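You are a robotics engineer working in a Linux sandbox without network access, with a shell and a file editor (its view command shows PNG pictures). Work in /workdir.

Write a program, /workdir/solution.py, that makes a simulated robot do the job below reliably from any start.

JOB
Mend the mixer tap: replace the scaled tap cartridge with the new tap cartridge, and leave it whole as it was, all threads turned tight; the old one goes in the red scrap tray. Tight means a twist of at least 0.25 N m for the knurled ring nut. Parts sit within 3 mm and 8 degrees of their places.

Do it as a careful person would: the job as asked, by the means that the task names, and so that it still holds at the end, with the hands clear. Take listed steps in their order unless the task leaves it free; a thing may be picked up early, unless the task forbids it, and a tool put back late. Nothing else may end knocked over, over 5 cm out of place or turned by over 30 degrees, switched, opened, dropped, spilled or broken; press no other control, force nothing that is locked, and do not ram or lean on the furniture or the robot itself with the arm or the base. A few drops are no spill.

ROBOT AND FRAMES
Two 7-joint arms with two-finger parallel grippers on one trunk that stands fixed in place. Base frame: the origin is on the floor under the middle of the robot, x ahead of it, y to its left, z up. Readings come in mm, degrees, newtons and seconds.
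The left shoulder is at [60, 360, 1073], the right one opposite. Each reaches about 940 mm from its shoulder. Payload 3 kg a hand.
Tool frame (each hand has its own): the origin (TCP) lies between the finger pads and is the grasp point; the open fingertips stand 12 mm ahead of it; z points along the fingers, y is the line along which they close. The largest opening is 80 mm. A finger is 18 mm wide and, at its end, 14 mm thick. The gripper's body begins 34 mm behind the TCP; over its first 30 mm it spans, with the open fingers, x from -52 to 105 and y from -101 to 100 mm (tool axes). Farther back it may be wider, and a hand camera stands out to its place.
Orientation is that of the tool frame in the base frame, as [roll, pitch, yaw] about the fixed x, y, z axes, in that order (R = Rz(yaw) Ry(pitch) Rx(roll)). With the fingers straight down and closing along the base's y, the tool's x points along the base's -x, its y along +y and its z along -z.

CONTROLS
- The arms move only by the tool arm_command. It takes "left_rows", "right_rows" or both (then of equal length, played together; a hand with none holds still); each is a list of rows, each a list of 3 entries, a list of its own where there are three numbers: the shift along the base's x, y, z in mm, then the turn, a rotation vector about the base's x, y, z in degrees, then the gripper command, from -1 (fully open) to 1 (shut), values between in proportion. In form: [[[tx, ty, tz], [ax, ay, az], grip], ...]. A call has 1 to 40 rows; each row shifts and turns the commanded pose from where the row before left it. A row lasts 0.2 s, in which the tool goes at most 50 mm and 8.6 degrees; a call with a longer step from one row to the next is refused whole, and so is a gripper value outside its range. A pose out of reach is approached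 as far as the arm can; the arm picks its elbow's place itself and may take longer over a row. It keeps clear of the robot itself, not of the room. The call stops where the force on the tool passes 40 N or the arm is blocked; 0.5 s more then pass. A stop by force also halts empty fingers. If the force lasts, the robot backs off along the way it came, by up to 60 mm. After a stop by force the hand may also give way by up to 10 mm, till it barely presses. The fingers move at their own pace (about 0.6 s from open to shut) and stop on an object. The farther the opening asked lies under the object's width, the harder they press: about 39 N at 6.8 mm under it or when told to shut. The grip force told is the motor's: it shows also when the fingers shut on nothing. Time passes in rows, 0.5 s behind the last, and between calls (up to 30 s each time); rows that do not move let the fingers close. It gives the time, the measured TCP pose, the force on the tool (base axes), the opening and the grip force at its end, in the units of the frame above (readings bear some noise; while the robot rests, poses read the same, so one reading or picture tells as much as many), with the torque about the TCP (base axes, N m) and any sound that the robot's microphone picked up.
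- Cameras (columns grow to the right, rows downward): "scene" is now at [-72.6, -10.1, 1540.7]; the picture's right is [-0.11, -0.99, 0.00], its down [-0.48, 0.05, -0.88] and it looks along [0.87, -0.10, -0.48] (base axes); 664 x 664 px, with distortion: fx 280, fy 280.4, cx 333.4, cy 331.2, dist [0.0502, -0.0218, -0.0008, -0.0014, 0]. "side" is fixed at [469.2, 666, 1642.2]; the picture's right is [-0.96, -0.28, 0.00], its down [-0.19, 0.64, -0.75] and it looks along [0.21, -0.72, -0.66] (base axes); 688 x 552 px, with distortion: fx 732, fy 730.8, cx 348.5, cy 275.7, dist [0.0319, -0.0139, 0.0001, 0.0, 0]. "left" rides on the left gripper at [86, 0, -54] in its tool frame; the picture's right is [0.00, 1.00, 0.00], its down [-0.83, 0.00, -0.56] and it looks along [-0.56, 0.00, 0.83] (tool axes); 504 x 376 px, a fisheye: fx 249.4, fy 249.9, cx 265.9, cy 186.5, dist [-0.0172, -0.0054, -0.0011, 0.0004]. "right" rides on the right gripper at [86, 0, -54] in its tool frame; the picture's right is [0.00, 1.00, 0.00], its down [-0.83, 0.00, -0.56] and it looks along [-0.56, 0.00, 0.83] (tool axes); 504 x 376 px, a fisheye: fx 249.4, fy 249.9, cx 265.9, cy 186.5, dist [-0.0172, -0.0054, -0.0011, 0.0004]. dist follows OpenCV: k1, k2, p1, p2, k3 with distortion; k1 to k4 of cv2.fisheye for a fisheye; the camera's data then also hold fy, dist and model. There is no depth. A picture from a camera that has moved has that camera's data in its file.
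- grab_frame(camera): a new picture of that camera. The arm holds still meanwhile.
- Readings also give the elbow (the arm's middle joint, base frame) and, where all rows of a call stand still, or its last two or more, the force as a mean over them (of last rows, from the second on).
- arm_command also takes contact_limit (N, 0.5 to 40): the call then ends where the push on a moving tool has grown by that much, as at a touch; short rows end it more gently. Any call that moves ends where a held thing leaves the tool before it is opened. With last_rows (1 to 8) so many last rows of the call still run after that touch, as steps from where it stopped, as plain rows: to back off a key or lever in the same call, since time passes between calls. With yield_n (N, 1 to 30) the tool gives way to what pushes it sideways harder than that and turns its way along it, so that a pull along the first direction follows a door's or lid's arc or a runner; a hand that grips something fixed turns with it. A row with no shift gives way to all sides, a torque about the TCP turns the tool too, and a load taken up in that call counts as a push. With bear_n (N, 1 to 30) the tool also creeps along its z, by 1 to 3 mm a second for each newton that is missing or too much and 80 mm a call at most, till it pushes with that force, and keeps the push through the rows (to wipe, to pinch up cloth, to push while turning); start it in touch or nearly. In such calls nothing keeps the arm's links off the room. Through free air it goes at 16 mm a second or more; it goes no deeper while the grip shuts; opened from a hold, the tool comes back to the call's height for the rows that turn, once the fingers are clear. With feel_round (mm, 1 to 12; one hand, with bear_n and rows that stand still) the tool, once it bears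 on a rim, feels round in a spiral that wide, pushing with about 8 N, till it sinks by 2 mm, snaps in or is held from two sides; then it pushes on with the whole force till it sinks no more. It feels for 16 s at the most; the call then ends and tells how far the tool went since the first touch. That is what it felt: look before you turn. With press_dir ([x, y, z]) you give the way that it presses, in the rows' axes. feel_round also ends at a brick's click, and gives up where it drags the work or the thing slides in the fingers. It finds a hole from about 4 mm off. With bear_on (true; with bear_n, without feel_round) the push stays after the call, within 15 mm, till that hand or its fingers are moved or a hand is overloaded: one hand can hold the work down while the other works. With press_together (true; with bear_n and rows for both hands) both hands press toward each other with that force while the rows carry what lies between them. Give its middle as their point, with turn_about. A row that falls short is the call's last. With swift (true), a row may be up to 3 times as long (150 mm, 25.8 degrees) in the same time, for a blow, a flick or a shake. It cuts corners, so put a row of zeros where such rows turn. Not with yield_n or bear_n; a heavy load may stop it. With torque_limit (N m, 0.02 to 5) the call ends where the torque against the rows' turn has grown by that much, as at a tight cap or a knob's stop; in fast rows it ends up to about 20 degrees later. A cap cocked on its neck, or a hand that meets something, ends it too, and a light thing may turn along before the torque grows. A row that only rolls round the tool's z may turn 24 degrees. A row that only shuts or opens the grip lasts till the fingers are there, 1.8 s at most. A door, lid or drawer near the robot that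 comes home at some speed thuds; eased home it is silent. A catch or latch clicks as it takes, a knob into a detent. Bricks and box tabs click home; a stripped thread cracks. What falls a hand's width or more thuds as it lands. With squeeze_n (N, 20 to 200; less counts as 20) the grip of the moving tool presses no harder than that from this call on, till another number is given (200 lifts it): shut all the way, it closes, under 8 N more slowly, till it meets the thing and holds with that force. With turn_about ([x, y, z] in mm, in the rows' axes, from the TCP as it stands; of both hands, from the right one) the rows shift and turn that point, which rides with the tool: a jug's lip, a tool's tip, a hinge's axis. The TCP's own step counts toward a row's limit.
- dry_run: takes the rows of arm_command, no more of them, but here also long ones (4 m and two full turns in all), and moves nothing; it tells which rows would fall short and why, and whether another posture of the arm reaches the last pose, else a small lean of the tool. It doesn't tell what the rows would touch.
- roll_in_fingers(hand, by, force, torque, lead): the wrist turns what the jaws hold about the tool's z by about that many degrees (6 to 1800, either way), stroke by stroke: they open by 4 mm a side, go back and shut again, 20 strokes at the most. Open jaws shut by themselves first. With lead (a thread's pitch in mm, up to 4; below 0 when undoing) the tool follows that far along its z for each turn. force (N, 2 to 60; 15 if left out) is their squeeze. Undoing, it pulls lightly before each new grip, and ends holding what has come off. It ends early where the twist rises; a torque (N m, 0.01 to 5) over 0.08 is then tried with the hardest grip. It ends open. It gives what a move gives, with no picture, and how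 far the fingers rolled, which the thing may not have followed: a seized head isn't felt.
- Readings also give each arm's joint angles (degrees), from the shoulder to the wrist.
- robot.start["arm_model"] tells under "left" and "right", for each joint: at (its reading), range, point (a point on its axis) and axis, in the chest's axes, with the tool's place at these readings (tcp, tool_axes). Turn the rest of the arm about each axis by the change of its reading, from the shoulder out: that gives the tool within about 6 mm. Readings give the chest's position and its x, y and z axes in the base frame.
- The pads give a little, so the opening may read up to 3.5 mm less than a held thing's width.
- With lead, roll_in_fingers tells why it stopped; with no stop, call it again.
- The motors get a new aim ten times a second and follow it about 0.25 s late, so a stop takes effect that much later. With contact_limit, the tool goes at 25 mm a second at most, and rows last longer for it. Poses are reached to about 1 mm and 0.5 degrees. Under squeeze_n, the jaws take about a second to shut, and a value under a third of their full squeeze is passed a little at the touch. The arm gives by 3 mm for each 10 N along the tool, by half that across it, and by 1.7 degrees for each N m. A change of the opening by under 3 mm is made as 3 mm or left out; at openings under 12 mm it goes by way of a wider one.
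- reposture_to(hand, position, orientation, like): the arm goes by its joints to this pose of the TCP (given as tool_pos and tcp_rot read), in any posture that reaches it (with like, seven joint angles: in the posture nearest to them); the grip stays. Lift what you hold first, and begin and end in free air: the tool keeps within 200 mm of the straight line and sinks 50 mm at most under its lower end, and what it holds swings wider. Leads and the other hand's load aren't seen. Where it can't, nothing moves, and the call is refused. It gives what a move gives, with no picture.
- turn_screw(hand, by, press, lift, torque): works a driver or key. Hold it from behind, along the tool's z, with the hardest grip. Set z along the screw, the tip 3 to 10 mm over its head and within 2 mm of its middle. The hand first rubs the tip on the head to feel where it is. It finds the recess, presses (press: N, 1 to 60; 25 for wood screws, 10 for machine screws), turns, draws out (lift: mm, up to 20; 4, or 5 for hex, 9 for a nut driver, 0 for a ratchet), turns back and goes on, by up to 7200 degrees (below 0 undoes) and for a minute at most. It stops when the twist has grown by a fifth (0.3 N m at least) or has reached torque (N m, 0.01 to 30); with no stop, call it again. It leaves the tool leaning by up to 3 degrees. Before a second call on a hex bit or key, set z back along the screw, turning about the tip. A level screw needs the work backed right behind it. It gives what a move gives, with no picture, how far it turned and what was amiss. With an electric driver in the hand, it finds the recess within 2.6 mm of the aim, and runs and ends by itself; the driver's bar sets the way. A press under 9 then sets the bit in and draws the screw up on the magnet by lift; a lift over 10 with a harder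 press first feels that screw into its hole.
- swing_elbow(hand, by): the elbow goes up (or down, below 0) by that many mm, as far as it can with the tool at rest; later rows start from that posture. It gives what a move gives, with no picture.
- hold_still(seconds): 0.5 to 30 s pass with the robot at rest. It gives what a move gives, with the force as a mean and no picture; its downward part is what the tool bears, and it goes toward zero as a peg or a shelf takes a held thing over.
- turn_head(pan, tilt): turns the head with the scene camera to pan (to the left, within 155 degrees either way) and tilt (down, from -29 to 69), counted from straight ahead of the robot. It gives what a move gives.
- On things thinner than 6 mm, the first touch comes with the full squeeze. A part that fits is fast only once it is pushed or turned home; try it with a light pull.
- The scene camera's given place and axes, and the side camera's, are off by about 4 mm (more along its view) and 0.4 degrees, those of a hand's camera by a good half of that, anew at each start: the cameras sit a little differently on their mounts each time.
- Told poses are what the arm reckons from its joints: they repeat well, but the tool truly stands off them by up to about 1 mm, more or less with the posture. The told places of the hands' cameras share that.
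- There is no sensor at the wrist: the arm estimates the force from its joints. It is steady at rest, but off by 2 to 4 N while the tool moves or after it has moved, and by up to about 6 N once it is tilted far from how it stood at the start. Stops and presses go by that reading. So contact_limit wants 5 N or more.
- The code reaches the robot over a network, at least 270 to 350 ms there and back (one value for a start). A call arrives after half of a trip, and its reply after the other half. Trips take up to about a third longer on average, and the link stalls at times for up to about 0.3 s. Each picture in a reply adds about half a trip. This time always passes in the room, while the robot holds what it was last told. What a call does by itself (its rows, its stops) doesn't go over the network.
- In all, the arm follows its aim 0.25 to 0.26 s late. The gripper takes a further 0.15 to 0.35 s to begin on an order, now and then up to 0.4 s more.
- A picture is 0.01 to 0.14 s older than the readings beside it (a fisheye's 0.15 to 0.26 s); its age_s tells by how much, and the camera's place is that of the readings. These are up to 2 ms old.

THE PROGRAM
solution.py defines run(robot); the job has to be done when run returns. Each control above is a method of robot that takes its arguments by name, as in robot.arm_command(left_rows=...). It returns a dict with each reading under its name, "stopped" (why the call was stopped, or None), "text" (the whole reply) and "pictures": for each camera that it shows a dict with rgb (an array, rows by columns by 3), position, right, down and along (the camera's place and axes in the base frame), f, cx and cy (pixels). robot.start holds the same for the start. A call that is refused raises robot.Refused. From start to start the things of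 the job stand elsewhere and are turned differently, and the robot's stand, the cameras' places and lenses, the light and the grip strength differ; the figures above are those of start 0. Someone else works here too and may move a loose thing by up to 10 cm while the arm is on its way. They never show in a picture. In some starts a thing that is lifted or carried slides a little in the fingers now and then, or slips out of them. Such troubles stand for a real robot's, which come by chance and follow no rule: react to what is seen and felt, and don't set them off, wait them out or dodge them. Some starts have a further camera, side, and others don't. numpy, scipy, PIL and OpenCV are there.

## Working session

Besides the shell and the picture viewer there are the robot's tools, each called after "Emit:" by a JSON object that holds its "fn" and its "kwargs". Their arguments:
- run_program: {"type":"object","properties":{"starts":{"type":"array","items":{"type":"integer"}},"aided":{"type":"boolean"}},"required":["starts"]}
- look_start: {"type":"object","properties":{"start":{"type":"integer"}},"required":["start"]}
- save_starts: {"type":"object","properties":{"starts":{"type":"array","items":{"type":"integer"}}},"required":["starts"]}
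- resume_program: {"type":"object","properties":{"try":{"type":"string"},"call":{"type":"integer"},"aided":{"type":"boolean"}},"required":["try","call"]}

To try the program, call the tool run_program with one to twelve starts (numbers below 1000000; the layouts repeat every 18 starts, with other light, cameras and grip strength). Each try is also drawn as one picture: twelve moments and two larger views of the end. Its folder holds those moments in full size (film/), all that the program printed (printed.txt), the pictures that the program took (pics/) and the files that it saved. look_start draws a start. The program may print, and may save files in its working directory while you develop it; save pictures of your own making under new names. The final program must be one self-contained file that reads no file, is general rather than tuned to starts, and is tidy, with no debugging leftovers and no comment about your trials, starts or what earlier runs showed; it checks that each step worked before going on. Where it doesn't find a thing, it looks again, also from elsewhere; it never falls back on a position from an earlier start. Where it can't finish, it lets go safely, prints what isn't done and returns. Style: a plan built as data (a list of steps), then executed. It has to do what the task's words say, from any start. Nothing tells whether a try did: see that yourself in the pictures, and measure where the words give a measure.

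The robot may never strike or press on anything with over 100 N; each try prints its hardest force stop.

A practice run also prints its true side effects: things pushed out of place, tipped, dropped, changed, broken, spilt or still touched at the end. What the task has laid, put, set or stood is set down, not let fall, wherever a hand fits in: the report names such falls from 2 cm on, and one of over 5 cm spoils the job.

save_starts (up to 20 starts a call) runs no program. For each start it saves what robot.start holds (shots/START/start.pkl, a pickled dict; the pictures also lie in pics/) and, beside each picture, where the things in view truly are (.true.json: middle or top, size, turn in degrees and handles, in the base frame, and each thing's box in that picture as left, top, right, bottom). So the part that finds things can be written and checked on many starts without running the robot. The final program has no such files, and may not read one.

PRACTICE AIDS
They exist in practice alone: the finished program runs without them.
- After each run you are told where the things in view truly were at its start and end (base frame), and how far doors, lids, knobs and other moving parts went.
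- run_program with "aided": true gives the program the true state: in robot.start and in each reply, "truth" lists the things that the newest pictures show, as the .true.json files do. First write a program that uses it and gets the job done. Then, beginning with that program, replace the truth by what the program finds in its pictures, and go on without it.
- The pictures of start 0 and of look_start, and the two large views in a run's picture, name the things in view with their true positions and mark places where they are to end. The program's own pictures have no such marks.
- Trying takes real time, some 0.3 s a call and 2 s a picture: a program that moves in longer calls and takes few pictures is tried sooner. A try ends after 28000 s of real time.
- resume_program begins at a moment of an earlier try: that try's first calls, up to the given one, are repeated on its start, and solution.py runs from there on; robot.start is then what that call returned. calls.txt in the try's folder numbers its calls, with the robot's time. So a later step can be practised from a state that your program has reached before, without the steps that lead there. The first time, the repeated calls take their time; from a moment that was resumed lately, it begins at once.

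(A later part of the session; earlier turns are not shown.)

```bash
cd /workdir; cut -c1-190 runs/017_start3/printed.txt | head -250
```

```text
find the tap and the things around it
  fit flat q 0.66 s 2530 leaflet [ 869.4  155.6 1043.4] tilt 0 yaw -176.7
  fit flat q 1.30 s 1131 tray [ 764.1 -168.9  923.3] tilt 0 yaw -87.1
  fit flat q 0.87 s 145 new cartridge [580.5 -25.8 945.8] tilt 0 yaw -65.1
measure where the tap stands
#1 t10 r n11  [389.9, -359.6, 1268.0] yaw -0.1 tilt 0.0 F [0.5, -1.9, -0.7] Tz -0.08 w 80.0  
#2 t15 l n20  [700.5, 100.5, 1125.7] yaw -90.2 tilt 0.2 F [0.2, -1.0, -1.4] Tz -0.27 w 80.0  
> gauge lever:on the tap
  #4 t18 l n5  [698.4, 99.0, 1122.9] yaw -89.7 tilt 0.3 F [0.3, -1.3, -1.8] Tz -0.16 w 80.0  
  #5 t19 l n1  [698.4, 99.0, 1122.9] yaw -89.7 tilt 0.3 F [0.5, -1.6, -1.8] Tz -0.15 w 0.0  
  #6 t22 l n15 {'contact_limit': 6} [697.7, 99.6, 1096.4] yaw -90.1 tilt 0.2 F [-0.4, -0.1, 0.2] Tz -0.09 w 0.0 STOP the force on the tool changed by as much 
  #7 t24 l n6 {'bear_n': 6} [697.8, 99.6, 1096.4] yaw -90.1 tilt 0.2 F [-0.8, 0.0, 5.0] Tz -0.09 w 0.0  
  #8 t26 l n3  [697.8, 99.6, 1135.9] yaw -90.2 tilt 0.4 F [0.3, -0.5, -0.6] Tz -0.12 w 0.0  
< gauge 2.434502624727429 lever [ 698.   138.7 1074.7] tilt 0 yaw -90.0 | TRUE#3 [698.0, 139.0, 1077.0] tilt 0 yaw -90.0 on the tap
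#9 t29 l n5  [698.1, 99.8, 1125.3] yaw -89.6 tilt 0.1 F [-0.5, -0.3, 0.3] Tz -0.14 w 79.8  
#11 t33 l n16  [698.4, 99.5, 1125.3] yaw -0.1 tilt 0.1 F [-0.5, -0.7, 0.3] Tz -0.11 w 79.8  
#13 t37 l n12  [697.9, 99.5, 1125.3] yaw 59.9 tilt 0.2 F [-0.4, 0.0, -0.5] Tz -0.12 w 79.8  
calib [-0.2 -0.6 -0. ] [-0.   0.1  0. ] tap [698.3 100.2 910.4] 90.08 [698.0, 100.0, 1036.0]
pull off the lever
> locate lever:on the tap
> pick lever:on the tap
  #15 t46 l n23  [697.6, 99.3, 1121.3] yaw -89.9 tilt 0.0 F [0.0, 0.0, 0.1] Tz -0.1 w 68.8  
  #16 t50 l n12 {'contact_limit': 8} [698.4, 100.4, 1077.1] yaw -89.9 tilt 0.0 F [-1.1, 0.3, -1.0] Tz -0.04 w 68.8  
  #17 t51 l n2  [698.4, 100.2, 1076.4] yaw -89.9 tilt 0.0 F [-0.6, 0.1, -1.0] Tz -0.03 w 68.8  
  #18 t53 l n1  [698.3, 100.2, 1076.4] yaw -89.9 tilt 0.0 F [-0.3, 0.6, -1.2] Tz -0.04 w 42.4  
  #19 t56 l n12 {'contact_limit': 40} [699.0, 100.2, 1100.8] yaw -89.9 tilt 0.0 F [-0.7, 1.0, -2.4] Tz -0.21 w 42.4  ['heard: pop']
> rearrange lever:held
    plan_move 1 grips 42 spots 0.1s ('left', 'w', 42.4, 'grasp', array([-0.,  0., 19.]), 'picktilt 0', array([728. , 462.9, 929.6]), 'tilt 0', 'stance', 0, 'cost 24')
  > carry lever:held
    #20 t62 l n26  [728.0, 463.7, 959.6] yaw -89.9 tilt 0.1 F [0.8, -1.6, -1.7] Tz -0.29 w 42.4  
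    #21 t66 l n11 {'contact_limit': 6} [728.1, 462.2, 929.5] yaw -90.4 tilt 0.0 F [0.4, 0.8, -0.2] Tz -0.09 w 42.4 STOP the force on the tool changed by as much 
    #22 t68 l n1  [728.1, 462.2, 929.4] yaw -90.4 tilt 0.1 F [0.0, 1.0, -0.6] Tz -0.12 w 60.4  
    #23 t69 l n4  [727.5, 462.2, 974.0] yaw -90.4 tilt 0.1 F [0.2, 1.2, 0.0] Tz -0.15 w 60.4  
    > confirm lever:loose
        refine q 1.03 s 91 [0.3 0.  0. ] [ 0.   0.  -0.1]
    < confirm None lever [728.4 501.3 930.1] tilt 0 yaw -90.4 | TRUE#24 [728.0, 501.0, 930.0] tilt 0 yaw -91.0 loose
> locate lever:loose
pull off the dome
> locate dome:on the tap
> pick dome:on the tap
  #25 t74 l n18  [699.2, 100.0, 1089.8] yaw 0.2 tilt 0.3 F [-0.1, -0.5, -0.4] Tz -0.15 w 77.3  
  #26 t78 l n12 {'contact_limit': 8} [697.6, 99.6, 1043.5] yaw 0.2 tilt 0.1 F [1.2, -0.6, -0.1] Tz 0.04 w 77.3  
  #27 t79 l n2  [698.8, 100.4, 1045.0] yaw 0.2 tilt 0.1 F [1.0, -0.7, 0.0] Tz -0.05 w 77.3  
  #28 t80 l n2  [697.6, 100.7, 1043.9] yaw 0.2 tilt 0.4 F [0.4, -0.9, -0.1] Tz -0.01 w 77.3  
  #29 t82 l n2  [698.7, 99.7, 1044.7] yaw -0.3 tilt 0.1 F [-0.2, -1.0, -0.1] Tz -0.05 w 77.3  
  #30 t84 l n1  [698.6, 100.1, 1044.8] yaw -0.3 tilt 0.1 F [-0.6, -0.9, -0.3] Tz -0.04 w 51.1  
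  #31 t87 l n12 {'contact_limit': 40} [699.0, 99.8, 1068.7] yaw -0.3 tilt 0.1 F [0.0, 1.7, -0.6] Tz -0.17 w 51.1  ['heard: pop']
> rearrange dome:held
    plan_move 1 grips 43 spots 0.1s ('left', 'w', 51.1, 'grasp', array([ 0. , -0.3, 25.4]), 'picktilt 0', array([728.3, 682. , 935.8]), 'tilt 0', 'stance', 0, 'cost 35')
  > carry dome:held
    #32 t95 l n37  [727.2, 682.3, 965.5] yaw 0.1 tilt 0.1 F [0.2, -0.2, -0.4] Tz -0.2 w 51.1  
    #33 t98 l n11 {'contact_limit': 6} [728.1, 682.8, 935.8] yaw 0.1 tilt 0.0 F [0.5, 0.7, 4.0] Tz -0.06 w 51.1  
    #34 t100 l n1  [728.2, 683.1, 934.7] yaw 0.1 tilt 0.0 F [0.8, 0.4, 0.7] Tz -0.04 w 69.2  
    #35 t101 l n3  [728.5, 682.7, 979.5] yaw 0.1 tilt 0.0 F [1.6, 0.5, -1.3] Tz 0.01 w 69.2  
    > confirm dome:loose
        refine q 1.06 s 58 [-0.3  0.5  0. ] [0. 0. 0.]
    < confirm None dome [727.8 682.8 927.6] tilt 0 yaw -89.9 | TRUE#36 [728.0, 683.0, 927.0] tilt 0 yaw -90.0 loose
> locate dome:loose
unscrew the ring nut
> locate ring nut:on the tap
> unscrew ring nut:on the tap
  #37 t107 l n22  [698.4, 100.6, 1090.1] yaw 0.1 tilt 0.0 F [0.7, 0.1, -0.6] Tz -0.16 w 61.2  
  #38 t111 l n12 {'contact_limit': 8} [698.4, 100.3, 1044.8] yaw 0.1 tilt 0.0 F [0.5, -0.8, 0.5] Tz -0.07 w 61.2  
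  #39 t114 l n10  [698.6, 100.8, 1045.0] yaw 171.0 tilt 0.3 F [0.5, -0.3, 0.1] Tz -0.15 w 61.2  
  #40 t115 l n1  [698.1, 99.8, 1044.6] yaw 171.3 tilt 0.4 F [0.9, -2.8, 0.8] Tz -0.13 w 46.4  
  #41 t118 l n12  [698.3, 99.9, 1045.6] yaw 44.2 tilt 0.2 F [4.0, -4.3, -3.4] Tz -0.19 w 46.4  
  #42 t120 l n1  [698.4, 100.0, 1045.6] yaw 44.1 tilt 0.2 F [1.7, -0.4, 0.1] Tz -0.18 w 61.4  
  #43 t124 l n12  [698.8, 100.3, 1048.6] yaw 173.4 tilt 0.5 F [-0.1, -0.2, 0.2] Tz -0.16 w 61.4  
  #44 t125 l n2  [698.1, 100.6, 1044.7] yaw 173.4 tilt 0.4 F [-0.8, -0.3, 0.8] Tz -0.13 w 61.4  
  #45 t127 l n1  [697.9, 100.1, 1044.6] yaw 173.4 tilt 0.4 F [-0.8, -0.6, 0.6] Tz -0.16 w 46.7  
  #46 t130 l n12  [698.5, 100.3, 1045.6] yaw 44.6 tilt 0.3 F [4.5, -3.1, -4.0] Tz -0.23 w 46.7  
  #47 t132 l n1  [698.5, 100.3, 1045.7] yaw 44.8 tilt 0.3 F [0.5, -1.1, -0.1] Tz -0.29 w 60.6  
  #48 t136 l n12  [697.8, 100.4, 1048.2] yaw 173.0 tilt 0.4 F [-0.3, -0.6, 0.9] Tz 0.02 w 60.6  
  #49 t137 l n2  [699.1, 100.4, 1044.5] yaw 173.4 tilt 0.4 F [-0.1, -0.2, 1.1] Tz 0.07 w 60.6  
  #50 t138 l n2  [697.7, 100.2, 1045.4] yaw 172.9 tilt 0.4 F [-0.5, 0.2, 1.6] Tz -0.08 w 60.6  
  #51 t139 l n2  [698.8, 100.4, 1044.4] yaw 172.9 tilt 0.4 F [-0.7, 0.6, 1.2] Tz -0.11 w 60.6  
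  #52 t141 l n1  [698.6, 100.2, 1045.3] yaw 172.9 tilt 0.1 F [-1.0, 0.5, 2.6] Tz -0.13 w 46.7  
  #53 t144 l n12  [698.1, 99.8, 1046.3] yaw 44.0 tilt 0.1 F [-0.1, 0.2, -5.7] Tz -0.17 w 46.7  
  #54 t147 l n1  [698.2, 99.7, 1046.4] yaw 44.0 tilt 0.1 F [0.3, -0.2, 0.1] Tz -0.16 w 60.6  
  #55 t150 l n12  [698.4, 100.9, 1048.4] yaw 173.1 tilt 0.1 F [-0.9, -0.4, 0.6] Tz -0.27 w 60.6  
  #56 t151 l n2  [698.3, 99.5, 1045.0] yaw 173.3 tilt 0.1 F [0.6, -0.2, 0.5] Tz -0.13 w 60.6  
  #57 t153 l n1  [698.3, 99.8, 1045.2] yaw 173.3 tilt 0.0 F [-0.5, 2.1, 1.1] Tz -0.18 w 46.5  
  #58 t157 l n12  [698.3, 99.8, 1046.0] yaw 43.9 tilt 0.1 F [0.1, 3.2, -3.0] Tz -0.2 w 46.5  
  #59 t158 l n1  [698.4, 99.7, 1046.2] yaw 43.8 tilt 0.1 F [-0.4, 1.8, 0.8] Tz -0.19 w 60.4  
  #60 t162 l n12  [698.6, 99.2, 1048.7] yaw 172.9 tilt 0.3 F [0.1, 0.1, -0.8] Tz -0.21 w 60.4  
  #61 t163 l n2  [697.6, 100.1, 1044.4] yaw 173.4 tilt 0.3 F [0.6, -0.3, -0.1] Tz -0.1 w 60.4  
  #62 t164 l n2  [698.6, 100.4, 1045.6] yaw 172.9 tilt 0.2 F [0.4, -0.3, -0.7] Tz -0.14 w 60.4  
  #63 t166 l n1  [698.5, 100.1, 1045.6] yaw 172.8 tilt 0.1 F [1.3, -2.8, -0.6] Tz -0.14 w 46.4  
  #64 t169 l n12  [698.4, 100.3, 1048.5] yaw 44.0 tilt 0.2 F [0.5, -0.2, -0.5] Tz -0.08 w 46.4  
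  #65 t173 l n12 {'contact_limit': 12} [698.3, 100.4, 1072.4] yaw 43.8 tilt 0.1 F [1.1, 0.3, -2.5] Tz -0.2 w 46.4  
> rearrange ring nut:held
    plan_move 1 grips 39 spots 0.1s ('left', 'w', 46.4, 'grasp', array([-0. ,  0. , 16.5]), 'picktilt 0', array([638. , 376. , 926.9]), 'tilt 0', 'stance', 0, 'cost 34')
  > carry ring nut:held
    #66 t178 l n23  [638.9, 377.0, 957.2] yaw 45.1 tilt 0.0 F [-0.4, 0.5, -0.1] Tz 0.12 w 46.4  
    #67 t182 l n11 {'contact_limit': 6} [638.3, 375.4, 928.5] yaw 45.1 tilt 0.1 F [-0.8, -0.5, 1.1] Tz 0.03 w 46.4 STOP the force on the tool changed by as much 
    #68 t183 l n1  [638.3, 375.4, 928.5] yaw 45.1 tilt 0.1 F [-0.1, -0.3, 0.6] Tz 0.03 w 64.4  
    #69 t185 l n4  [637.7, 375.8, 973.9] yaw 45.1 tilt 0.1 F [1.4, 0.6, -0.2] Tz -0.33 w 64.4  
    > confirm ring nut:loose
        refine q 1.04 s 66 [0.2 0.8 0. ] [0. 0. 0.]
    < confirm None ring nut [638.4 375.4 920.9] tilt 0 yaw -44.9 | TRUE#70 [638.0, 375.0, 921.0] tilt 0 yaw -12.0 loose
> locate ring nut:loose
put the scaled cartridge into the tray
> locate scaled cartridge:on the tap
> locate tray:glimpsed
  > inspect tray:glimpsed
    #71 t192 l n25  [703.8, -153.2, 1031.7] yaw -14.8 tilt 30.0 F [-0.5, -0.6, -0.9] Tz -0.05 w 80.0  
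    #73 t194 l n5  [703.8, -153.0, 1031.8] yaw -15.3 tilt 30.0 F [-0.3, -0.2, -0.7] Tz -0.02 w 80.0  
      fit flat q 1.20 s 889 tray [ 764.5 -165.1  922.9] tilt 0 yaw -86.4 | TRUE#74 None tilt None yaw -87.0
      fit flat q 1.20 s 889 tray [ 764.5 -165.1  922.9] tilt 0 yaw 93.6 | TRUE#74 None tilt None yaw -87.0
  < inspect True tray [ 764.5 -165.1  922.9] tilt 0 yaw -86.4 | TRUE#74 None tilt None yaw -87.0 loose
  plan_move 406 grips 9 spots 0.3s ('right', 'w', 23.8, 'grasp', array([ 0. ,  0. , 50.5]), 'picktilt 15', array([ 764.5, -165.1,  964.9]), 'tilt 15', 'stance', 0, 'cost 16')
> carry scaled cartridge:on the tap
  > pick scaled cartridge:on the tap
    #75 t205 l n26  [389.8, 360.1, 1318.3] yaw -0.1 tilt 0.1 F [0.5, 1.5, 0.3] Tz -0.11 w 80.0  
    #76 t211 r n22  [686.4, 96.7, 1100.0] yaw 15.0 tilt 14.9 F [-0.1, -0.1, -1.2] Tz 0.07 w 50.0  
    #77 t214 r n12 {'contact_limit': 8} [698.7, 100.2, 1057.3] yaw 15.1 tilt 15.0 F [-0.6, -1.1, -0.3] Tz -0.06 w 50.0  
    #78 t216 r n1  [698.8, 100.1, 1057.8] yaw 15.1 tilt 15.0 F [0.0, -0.9, 0.1] Tz 0.0 w 22.2  
    #79 t219 r n12 {'contact_limit': 40} [698.6, 100.6, 1083.6] yaw 15.1 tilt 15.0 F [1.1, -1.3, -2.4] Tz -0.02 w 22.2  
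  #80 t224 r n20  [764.8, -165.6, 992.5] yaw 15.0 tilt 15.1 F [-1.6, 0.4, -0.5] Tz 0.01 w 22.2  
  > confirm tray:loose
      refine q 1.23 s 445 [-3.5 -3.2  0. ] [ 0.  0. -1.]
  < confirm None tray [ 761.  -168.3  922.9] tilt 0 yaw -87.4 | TRUE#81 None tilt None yaw -87.0 loose
  #82 t227 r n10 {'contact_limit': 6} [764.8, -165.8, 965.6] yaw 15.0 tilt 15.1 F [0.7, -1.0, 1.8] Tz 0.02 w 22.2  
  #83 t229 r n1  [764.6, -165.7, 963.4] yaw 15.0 tilt 15.1 F [-0.1, -1.3, 0.4] Tz 0.04 w 49.2  
  #84 t230 r n3  [752.7, -169.1, 1006.8] yaw 15.0 tilt 15.1 F [0.2, -0.7, -0.6] Tz -0.02 w 49.2  
  > confirm scaled cartridge:loose
      refine q 0.44 s 27 [ 1.2 -0.4  0. ] [0. 0. 0.]
  < confirm None scaled cartridge [ 764.5 -165.8  949.4] tilt 0 yaw -90.0 | TRUE#85 [763.0, -166.0, 949.0] tilt 0 yaw -90.0 loose
> locate scaled cartridge:loose
seat the new cartridge
> fetch new cartridge:glimpsed
  > locate new cartridge:glimpsed
    > inspect new cartridge:glimpsed
      #86 t236 r n21  [389.8, -359.7, 1268.4] yaw 0.1 tilt 0.4 F [-0.9, 0.2, -1.5] Tz -0.08 w 49.2  
      #87 t241 l n22  [581.3, -25.3, 1021.0] yaw -0.1 tilt 0.1 F [-0.1, -1.0, 0.1] Tz -0.1 w 80.0  
      #89 t244 l n5  [580.5, -26.1, 1020.8] yaw -0.1 tilt 0.1 F [0.0, -0.6, 0.1] Tz -0.1 w 80.0  
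        fit flat q 1.07 s 170 new cartridge [581.3 -24.5 945.4] tilt 0 yaw -76.4 | TRUE#90 [580.0, -25.0, 945.0] tilt 0 yaw -76.0
    < inspect True new cartridge [581.3 -24.5 945.4] tilt 0 yaw -76.4 | TRUE#90 [580.0, -25.0, 945.0] tilt 0 yaw -76.0 loose
  > pick new cartridge:loose
    #91 t248 l n6  [582.3, -24.0, 1005.6] yaw 13.6 tilt 0.4 F [-1.2, -0.5, -0.9] Tz -0.23 w 50.0  
    > confirm new cartridge:loose
        refine q 1.11 s 90 [0.  0.1 0. ] [-0.  0. -0.]
        refine q 1.01 s 82 [0.2 0.3 0. ] [-0.   0.   1.7]
        refine q 1.11 s 83 [0.1 0.1 0. ] [-0.   0.  -0.6]
        refine q 1.01 s 82 [0.3 0.  0. ] [-0.   0.  -4.2]
    < confirm None new cartridge [581.3 -24.5 945.4] tilt 0 yaw -76.4 | TRUE#92 [580.0, -25.0, 945.0] tilt 0 yaw -76.0 loose
    #93 t253 l n12 {'contact_limit': 8} [582.5, -24.0, 961.5] yaw 13.6 tilt 0.2 F [0.2, -0.8, 0.8] Tz -0.24 w 50.0  
    #94 t255 l n1  [582.6, -24.0, 961.6] yaw 13.6 tilt 0.3 F [-0.2, -0.4, 0.7] Tz -0.24 w 22.4  
> offer new cartridge:held
  #95 t259 l n18  [698.3, 100.4, 1137.2] yaw 0.3 tilt 0.2 F [-1.4, -0.5, -1.2] Tz -0.26 w 22.4  
  > check_hold new cartridge:held
      refine q 0.24 s 20 [ 2.   0.3 -1.7] [-0.   1.2 -1. ]
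      refine q 0.25 s 21 [3.1 0.3 3.1] [-0.   2.3 -1.1]
      refine q 0.24 s 20 [4.1 0.3 8. ] [-0.1  3.5 -1.2]
  < check_hold None new cartridge [ 700.   100.7 1118.1] tilt 2 yaw -90.8 | TRUE#96 [696.0, 100.0, 1120.0] tilt 0 yaw -90.0 held
  #97 t262 l n6  [695.2, 100.1, 1097.5] yaw 0.9 tilt 2.5 F [0.5, -0.6, -1.8] Tz 0.05 w 22.4  
  #98 t266 l n13 {'contact_limit': 7} [695.7, 100.1, 1070.1] yaw 1.4 tilt 2.5 F [0.1, -0.9, 0.6] Tz 0.12 w 22.4 STOP the force on the tool changed by as much 
  #99 t268 l n6 {'bear_n': 10} [695.6, 100.1, 1070.1] yaw 1.4 tilt 2.7 F [-1.6, 0.0, 9.8] Tz 0.11 w 22.4  
  #100 t269 l n1  [695.7, 100.1, 1070.0] yaw 1.4 tilt 2.5 F [0.0, -1.0, 0.0] Tz 0.11 w 36.5  
#101 t271 l n4  [693.4, 100.2, 1108.5] yaw 1.4 tilt 2.5 F [1.8, 1.1, 1.6] Tz -0.18 w 36.5  
> gauge new cartridge:on the tap
  #102 t273 l n5  [697.9, 99.7, 1106.6] yaw 0.0 tilt 0.3 F [1.0, 1.3, 1.9] Tz -0.18 w 36.5  
  #103 t274 l n1  [697.8, 99.8, 1106.7] yaw 0.0 tilt 0.3 F [0.7, 1.1, 1.8] Tz -0.21 w 0.0  
  #104 t276 l n8 {'contact_limit': 6} [699.0, 99.5, 1100.3] yaw 0.0 tilt 0.3 F [1.4, 0.9, 1.2] Tz -0.04 w 0.0 STOP the force on the tool changed by as much 
  #105 t278 l n6 {'bear_n': 25} [700.1, 99.5, 1094.8] yaw -0.1 tilt 0.8 F [4.2, 0.5, 22.6] Tz -0.18 w 0.0  
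  #106 t280 l n2  [696.7, 100.8, 1117.9] yaw -0.1 tilt 0.9 F [-0.2, 0.0, 0.3] Tz -0.21 w 0.0  
< gauge 6.399999999999864 new cartridge [ 697.3  100.2 1041.4] tilt 0 yaw -89.9 | TRUE#96 [696.0, 100.0, 1120.0] tilt 0 yaw -90.0 on the tap
> gauge new cartridge:on the tap
  #107 t282 l n5  [697.9, 100.6, 1106.6] yaw 0.4 tilt 0.4 F [0.9, -0.1, 0.0] Tz -0.05 w 0.0  
  #108 t283 l n1  [697.9, 100.6, 1106.6] yaw 0.4 tilt 0.4 F [0.9, -0.1, 0.2] Tz -0.05 w 0.0  
  #109 t285 l n8 {'contact_limit': 6} [698.1, 100.4, 1094.6] yaw 0.4 tilt 0.2 F [0.1, 0.3, 1.3] Tz -0.01 w 0.0 STOP the force on the tool changed by as much 
  #110 t287 l n6 {'bear_n': 30} [700.8, 99.8, 1088.4] yaw 0.2 tilt 1.1 F [2.5, 1.2, 28.4] Tz -0.1 w 0.0  
  #111 t288 l n3  [696.2, 100.6, 1113.9] yaw 0.2 tilt 1.2 F [-1.8, 0.0, -0.7] Tz -0.22 w 0.0  
< gauge 0.0 new cartridge [ 697.3  100.2 1041.4] tilt 0 yaw -89.9 | TRUE#96 [696.0, 100.0, 1120.0] tilt 0 yaw -90.0 on the tap
screw the ring nut tight
> fetch ring nut:loose
  > locate ring nut:loose
  > pick ring nut:loose
    #112 t293 l n14  [638.6, 376.3, 973.5] yaw 45.0 tilt 0.0 F [0.1, -0.9, 1.5] Tz -0.22 w 73.2  
    > confirm ring nut:loose
        refine q 1.00 s 64 [0.1 0.7 0. ] [0. 0. 0.]
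    < confirm None ring nut [638.4 375.4 920.9] tilt 0 yaw -44.9 | TRUE#113 [638.0, 375.0, 921.0] tilt 0 yaw -12.0 loose
    #114 t295 l n2  [638.9, 374.9, 971.0] yaw 45.0 tilt 0.1 F [0.3, -1.6, 2.0] Tz -0.1 w 73.2  
    #115 t298 l n12 {'contact_limit': 8} [638.2, 375.0, 926.7] yaw 45.0 tilt 0.4 F [0.7, -1.4, 1.1] Tz 0.04 w 73.2  
    #116 t300 l n1  [638.2, 375.0, 926.8] yaw 45.0 tilt 0.4 F [1.0, -1.6, 0.9] Tz 0.04 w 46.4  
> offer ring nut:held
  #117 t306 l n23  [698.2, 99.7, 1102.9] yaw 30.5 tilt 0.4 F [0.3, -1.3, -0.8] Tz -0.04 w 46.4  
  > check_hold ring nut:held
      refine q 0.19 s 11 [ 1.1  0.8 -1.1] [-0.3  0.5 -0. ]
      refine q 0.19 s 11 [1.6 1.1 4.5] [-0.1  0.2 -0. ]
      refine q 0.19 s 11 [ 2.1  1.4 10.1] [ 0. -0.  0.]
  < check_hold None ring nut [ 698.5   99.8 1097. ] tilt 0 yaw -59.5 | TRUE#118 [699.0, 100.0, 1096.0] tilt 1 yaw -26.0 held
  #119 t309 l n6  [698.4, 99.7, 1063.2] yaw 30.0 tilt 0.2 F [0.4, -0.3, -0.3] Tz -0.18 w 46.4  
  #120 t311 l n8 {'contact_limit': 7} [697.6, 99.7, 1044.5] yaw 30.0 tilt 0.3 F [0.2, -0.2, 0.9] Tz -0.06 w 46.4 STOP the force on the tool changed by as much 
  #121 t313 l n6 {'bear_n': 10} [697.6, 99.7, 1044.5] yaw 30.0 tilt 0.3 F [-4.1, -0.4, 9.0] Tz -0.01 w 46.4  
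  #122 t315 l n1  [697.6, 99.7, 1044.5] yaw 30.0 tilt 0.3 F [0.0, 0.2, 0.9] Tz -0.04 w 60.4  
> screw_down ring nut:on the tap
  #123 t316 l n1  [697.6, 99.7, 1044.5] yaw 30.0 tilt 0.3 F [0.0, 0.0, 0.9] Tz -0.05 w 60.4  
  #124 t318 l n2  [699.1, 99.9, 1042.0] yaw 52.1 tilt 0.6 F [-0.5, -1.1, 5.0] Tz -0.07 w 60.4  
  #125 t319 l n2  [697.3, 100.3, 1042.2] yaw 52.0 tilt 0.3 F [0.1, -0.3, 0.2] Tz -0.11 w 60.4  
  #126 t320 l n2  [698.0, 100.3, 1044.2] yaw 52.0 tilt 0.4 F [0.7, -0.5, -0.5] Tz -0.18 w 60.4  
  #127 t322 l n1  [698.4, 100.2, 1045.1] yaw 52.0 tilt 0.4 F [1.0, -0.3, 1.9] Tz -0.19 w 46.2  
  #128 t328 l n20 {'torque_limit': 0.45} [697.9, 100.3, 1044.2] yaw 172.7 tilt 0.3 F [0.6, -0.5, 2.6] Tz -0.2 w 46.2  
  #129 t329 l n1  [698.6, 100.1, 1042.3] yaw 173.2 tilt 0.7 F [0.2, -0.1, -0.4] Tz -0.18 w 61.2  
  #130 t332 l n12  [698.9, 100.9, 1042.9] yaw 43.4 tilt 1.0 F [-1.0, -0.3, -0.3] Tz -0.14 w 61.2  
  #131 t333 l n2  [698.0, 99.6, 1044.9] yaw 43.0 tilt 0.3 F [-0.4, 0.0, -0.6] Tz -0.28 w 61.2  
  #132 t335 l n1  [698.0, 99.7, 1045.0] yaw 43.0 tilt 0.3 F [-0.4, 0.0, -0.6] Tz -0.27 w 46.5  
  #133 t341 l n20 {'torque_limit': 0.45} [698.5, 99.9, 1043.9] yaw 172.6 tilt 0.3 F [4.9, -0.6, 1.8] Tz -0.07 w 46.5  
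  #134 t343 l n1  [698.5, 99.9, 1043.8] yaw 172.4 tilt 0.3 F [0.9, -0.3, -0.3] Tz -0.1 w 60.6  
  #135 t346 l n12  [698.0, 100.0, 1043.0] yaw 44.0 tilt 0.3 F [0.5, 0.7, -1.0] Tz -0.16 w 60.6  
  #136 t348 l n2  [697.8, 100.0, 1045.0] yaw 43.5 tilt 0.3 F [0.0, 0.6, -1.1] Tz -0.24 w 60.6  
  #137 t350 l n1  [698.0, 99.9, 1044.2] yaw 43.5 tilt 0.2 F [0.0, 0.3, -1.5] Tz -0.16 w 46.9  
  #138 t356 l n20 {'torque_limit': 0.45} [698.6, 100.3, 1043.3] yaw 172.7 tilt 0.5 F [0.2, 1.0, 2.1] Tz -0.22 w 46.9  
  #139 t358 l n1  [698.5, 99.9, 1042.2] yaw 172.7 tilt 0.6 F [-0.1, 1.2, -0.1] Tz -0.12 w 61.0  
  #140 t361 l n12  [698.5, 99.6, 1042.8] yaw 42.9 tilt 0.6 F [0.6, -0.7, 0.1] Tz -0.23 w 61.0  
  #141 t362 l n2  [697.6, 99.9, 1044.9] yaw 42.6 tilt 0.6 F [1.5, -0.8, 0.0] Tz -0.31 w 61.0  
  #142 t363 l n2  [698.6, 101.2, 1044.7] yaw 43.1 tilt 0.6 F [0.7, -1.6, 1.2] Tz -0.28 w 61.0  
  #143 t365 l n2  [698.4, 100.2, 1044.7] yaw 43.1 tilt 0.4 F [0.1, -1.0, 0.4] Tz -0.2 w 61.0  
  #144 t367 l n1  [698.4, 100.2, 1044.8] yaw 43.1 tilt 0.4 F [-1.3, -0.4, 2.3] Tz -0.16 w 46.5  
  #145 t372 l n20 {'torque_limit': 0.45} [697.9, 100.2, 1043.8] yaw 172.5 tilt 0.5 F [-4.6, 1.7, 2.6] Tz -0.39 w 46.5  
  #146 t373 l n1  [697.8, 100.2, 1043.7] yaw 172.3 tilt 0.5 F [-0.7, 0.8, -0.1] Tz -0.46 w 60.6  
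  #147 t377 l n12  [698.9, 99.9, 1043.1] yaw 44.0 tilt 0.9 F [-0.1, 0.2, 0.5] Tz -0.13 w 60.6  
  #148 t378 l n2  [697.8, 100.1, 1044.6] yaw 43.5 tilt 0.3 F [-0.4, 0.3, 0.3] Tz -0.18 w 60.6  
  #149 t380 l n1  [698.1, 99.8, 1044.6] yaw 43.5 tilt 0.2 F [-1.6, 0.6, 0.2] Tz -0.21 w 46.2  
  #150 t384 l n20 {'torque_limit': 0.45} [698.7, 101.1, 1043.7] yaw -109.9 tilt 0.3 F [2.7, 0.8, -0.6] Tz -0.36 w 46.4 STOP the torque grew by the amount asked; the 
  #151 t385 l n1  [698.5, 100.4, 1043.8] yaw -112.1 tilt 0.3 F [0.9, 0.5, 0.1] Tz 0.11 w 46.2  
  #152 t386 l n1  [698.7, 100.8, 1043.8] yaw -113.8 tilt 0.3 F [0.8, 1.2, 0.0] Tz 0.74 w 46.2  
  #153 t388 l n1  [698.5, 100.4, 1043.9] yaw -115.6 tilt 0.3 F [0.4, -0.1, -0.9] Tz 0.0 w 60.2  
#154 t390 l n4  [698.1, 100.4, 1088.5] yaw -115.6 tilt 0.3 F [0.5, -0.3, 0.0] Tz 0.01 w 60.2  
> gauge ring nut:on the tap
  #155 t394 l n19  [698.4, 99.8, 1075.1] yaw 0.1 tilt 0.1 F [1.2, -0.1, -0.5] Tz 0.01 w 60.2  
  #156 t396 l n1  [698.4, 99.7, 1075.2] yaw 0.1 tilt 0.1 F [1.0, -0.2, -0.6] Tz 0.0 w 29.3  
  #157 t398 l n8 {'contact_limit': 6} [698.4, 100.6, 1057.2] yaw 0.1 tilt 0.1 F [0.9, -0.7, 0.3] Tz 0.16 w 29.3 STOP the force on the tool changed by as much 
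  #158 t401 l n6 {'bear_n': 6} [698.3, 100.6, 1057.1] yaw 0.1 tilt 0.1 F [0.0, -0.7, 5.0] Tz 0.17 w 29.3  
  #159 t402 l n3  [698.5, 100.0, 1098.2] yaw 0.1 tilt 0.4 F [-0.1, 0.7, 0.1] Tz -0.07 w 29.3  
< gauge 0.1999999999998181 ring nut [ 698.3  100.2 1034.4] tilt 0 yaw -59.9 | TRUE#118 [699.0, 100.0, 1096.0] tilt 1 yaw -26.0 on the tap
push the dome on
> fetch dome:loose
  > locate dome:loose
  > pick dome:loose
    #160 t408 l n24  [727.8, 683.3, 981.2] yaw 0.0 tilt 0.3 F [-1.0, 0.5, 0.0] Tz -0.2 w 78.1  
    > confirm dome:loose
        refine q 1.08 s 59 [-0.5  0.7  0. ] [0. 0. 0.]
    < confirm None dome [727.8 682.8 927.6] tilt 0 yaw -89.9 | TRUE#161 [728.0, 683.0, 927.0] tilt 0 yaw -90.0 loose
    #162 t412 l n12 {'contact_limit': 8} [728.4, 683.4, 935.0] yaw 0.0 tilt 0.3 F [-0.3, 0.5, -0.5] Tz -0.12 w 78.1  
    #163 t414 l n2  [727.7, 682.5, 935.6] yaw 0.5 tilt 0.5 F [0.1, 0.9, -1.1] Tz -0.15 w 78.1  
    #164 t416 l n1  [727.6, 682.4, 935.4] yaw 0.5 tilt 0.5 F [-0.1, 0.9, -1.0] Tz -0.15 w 51.1  
> offer dome:held
  #165 t424 l n36  [698.8, 100.1, 1111.9] yaw 0.1 tilt 0.1 F [1.0, -0.7, -1.3] Tz -0.18 w 51.1  
  > check_hold dome:held
```

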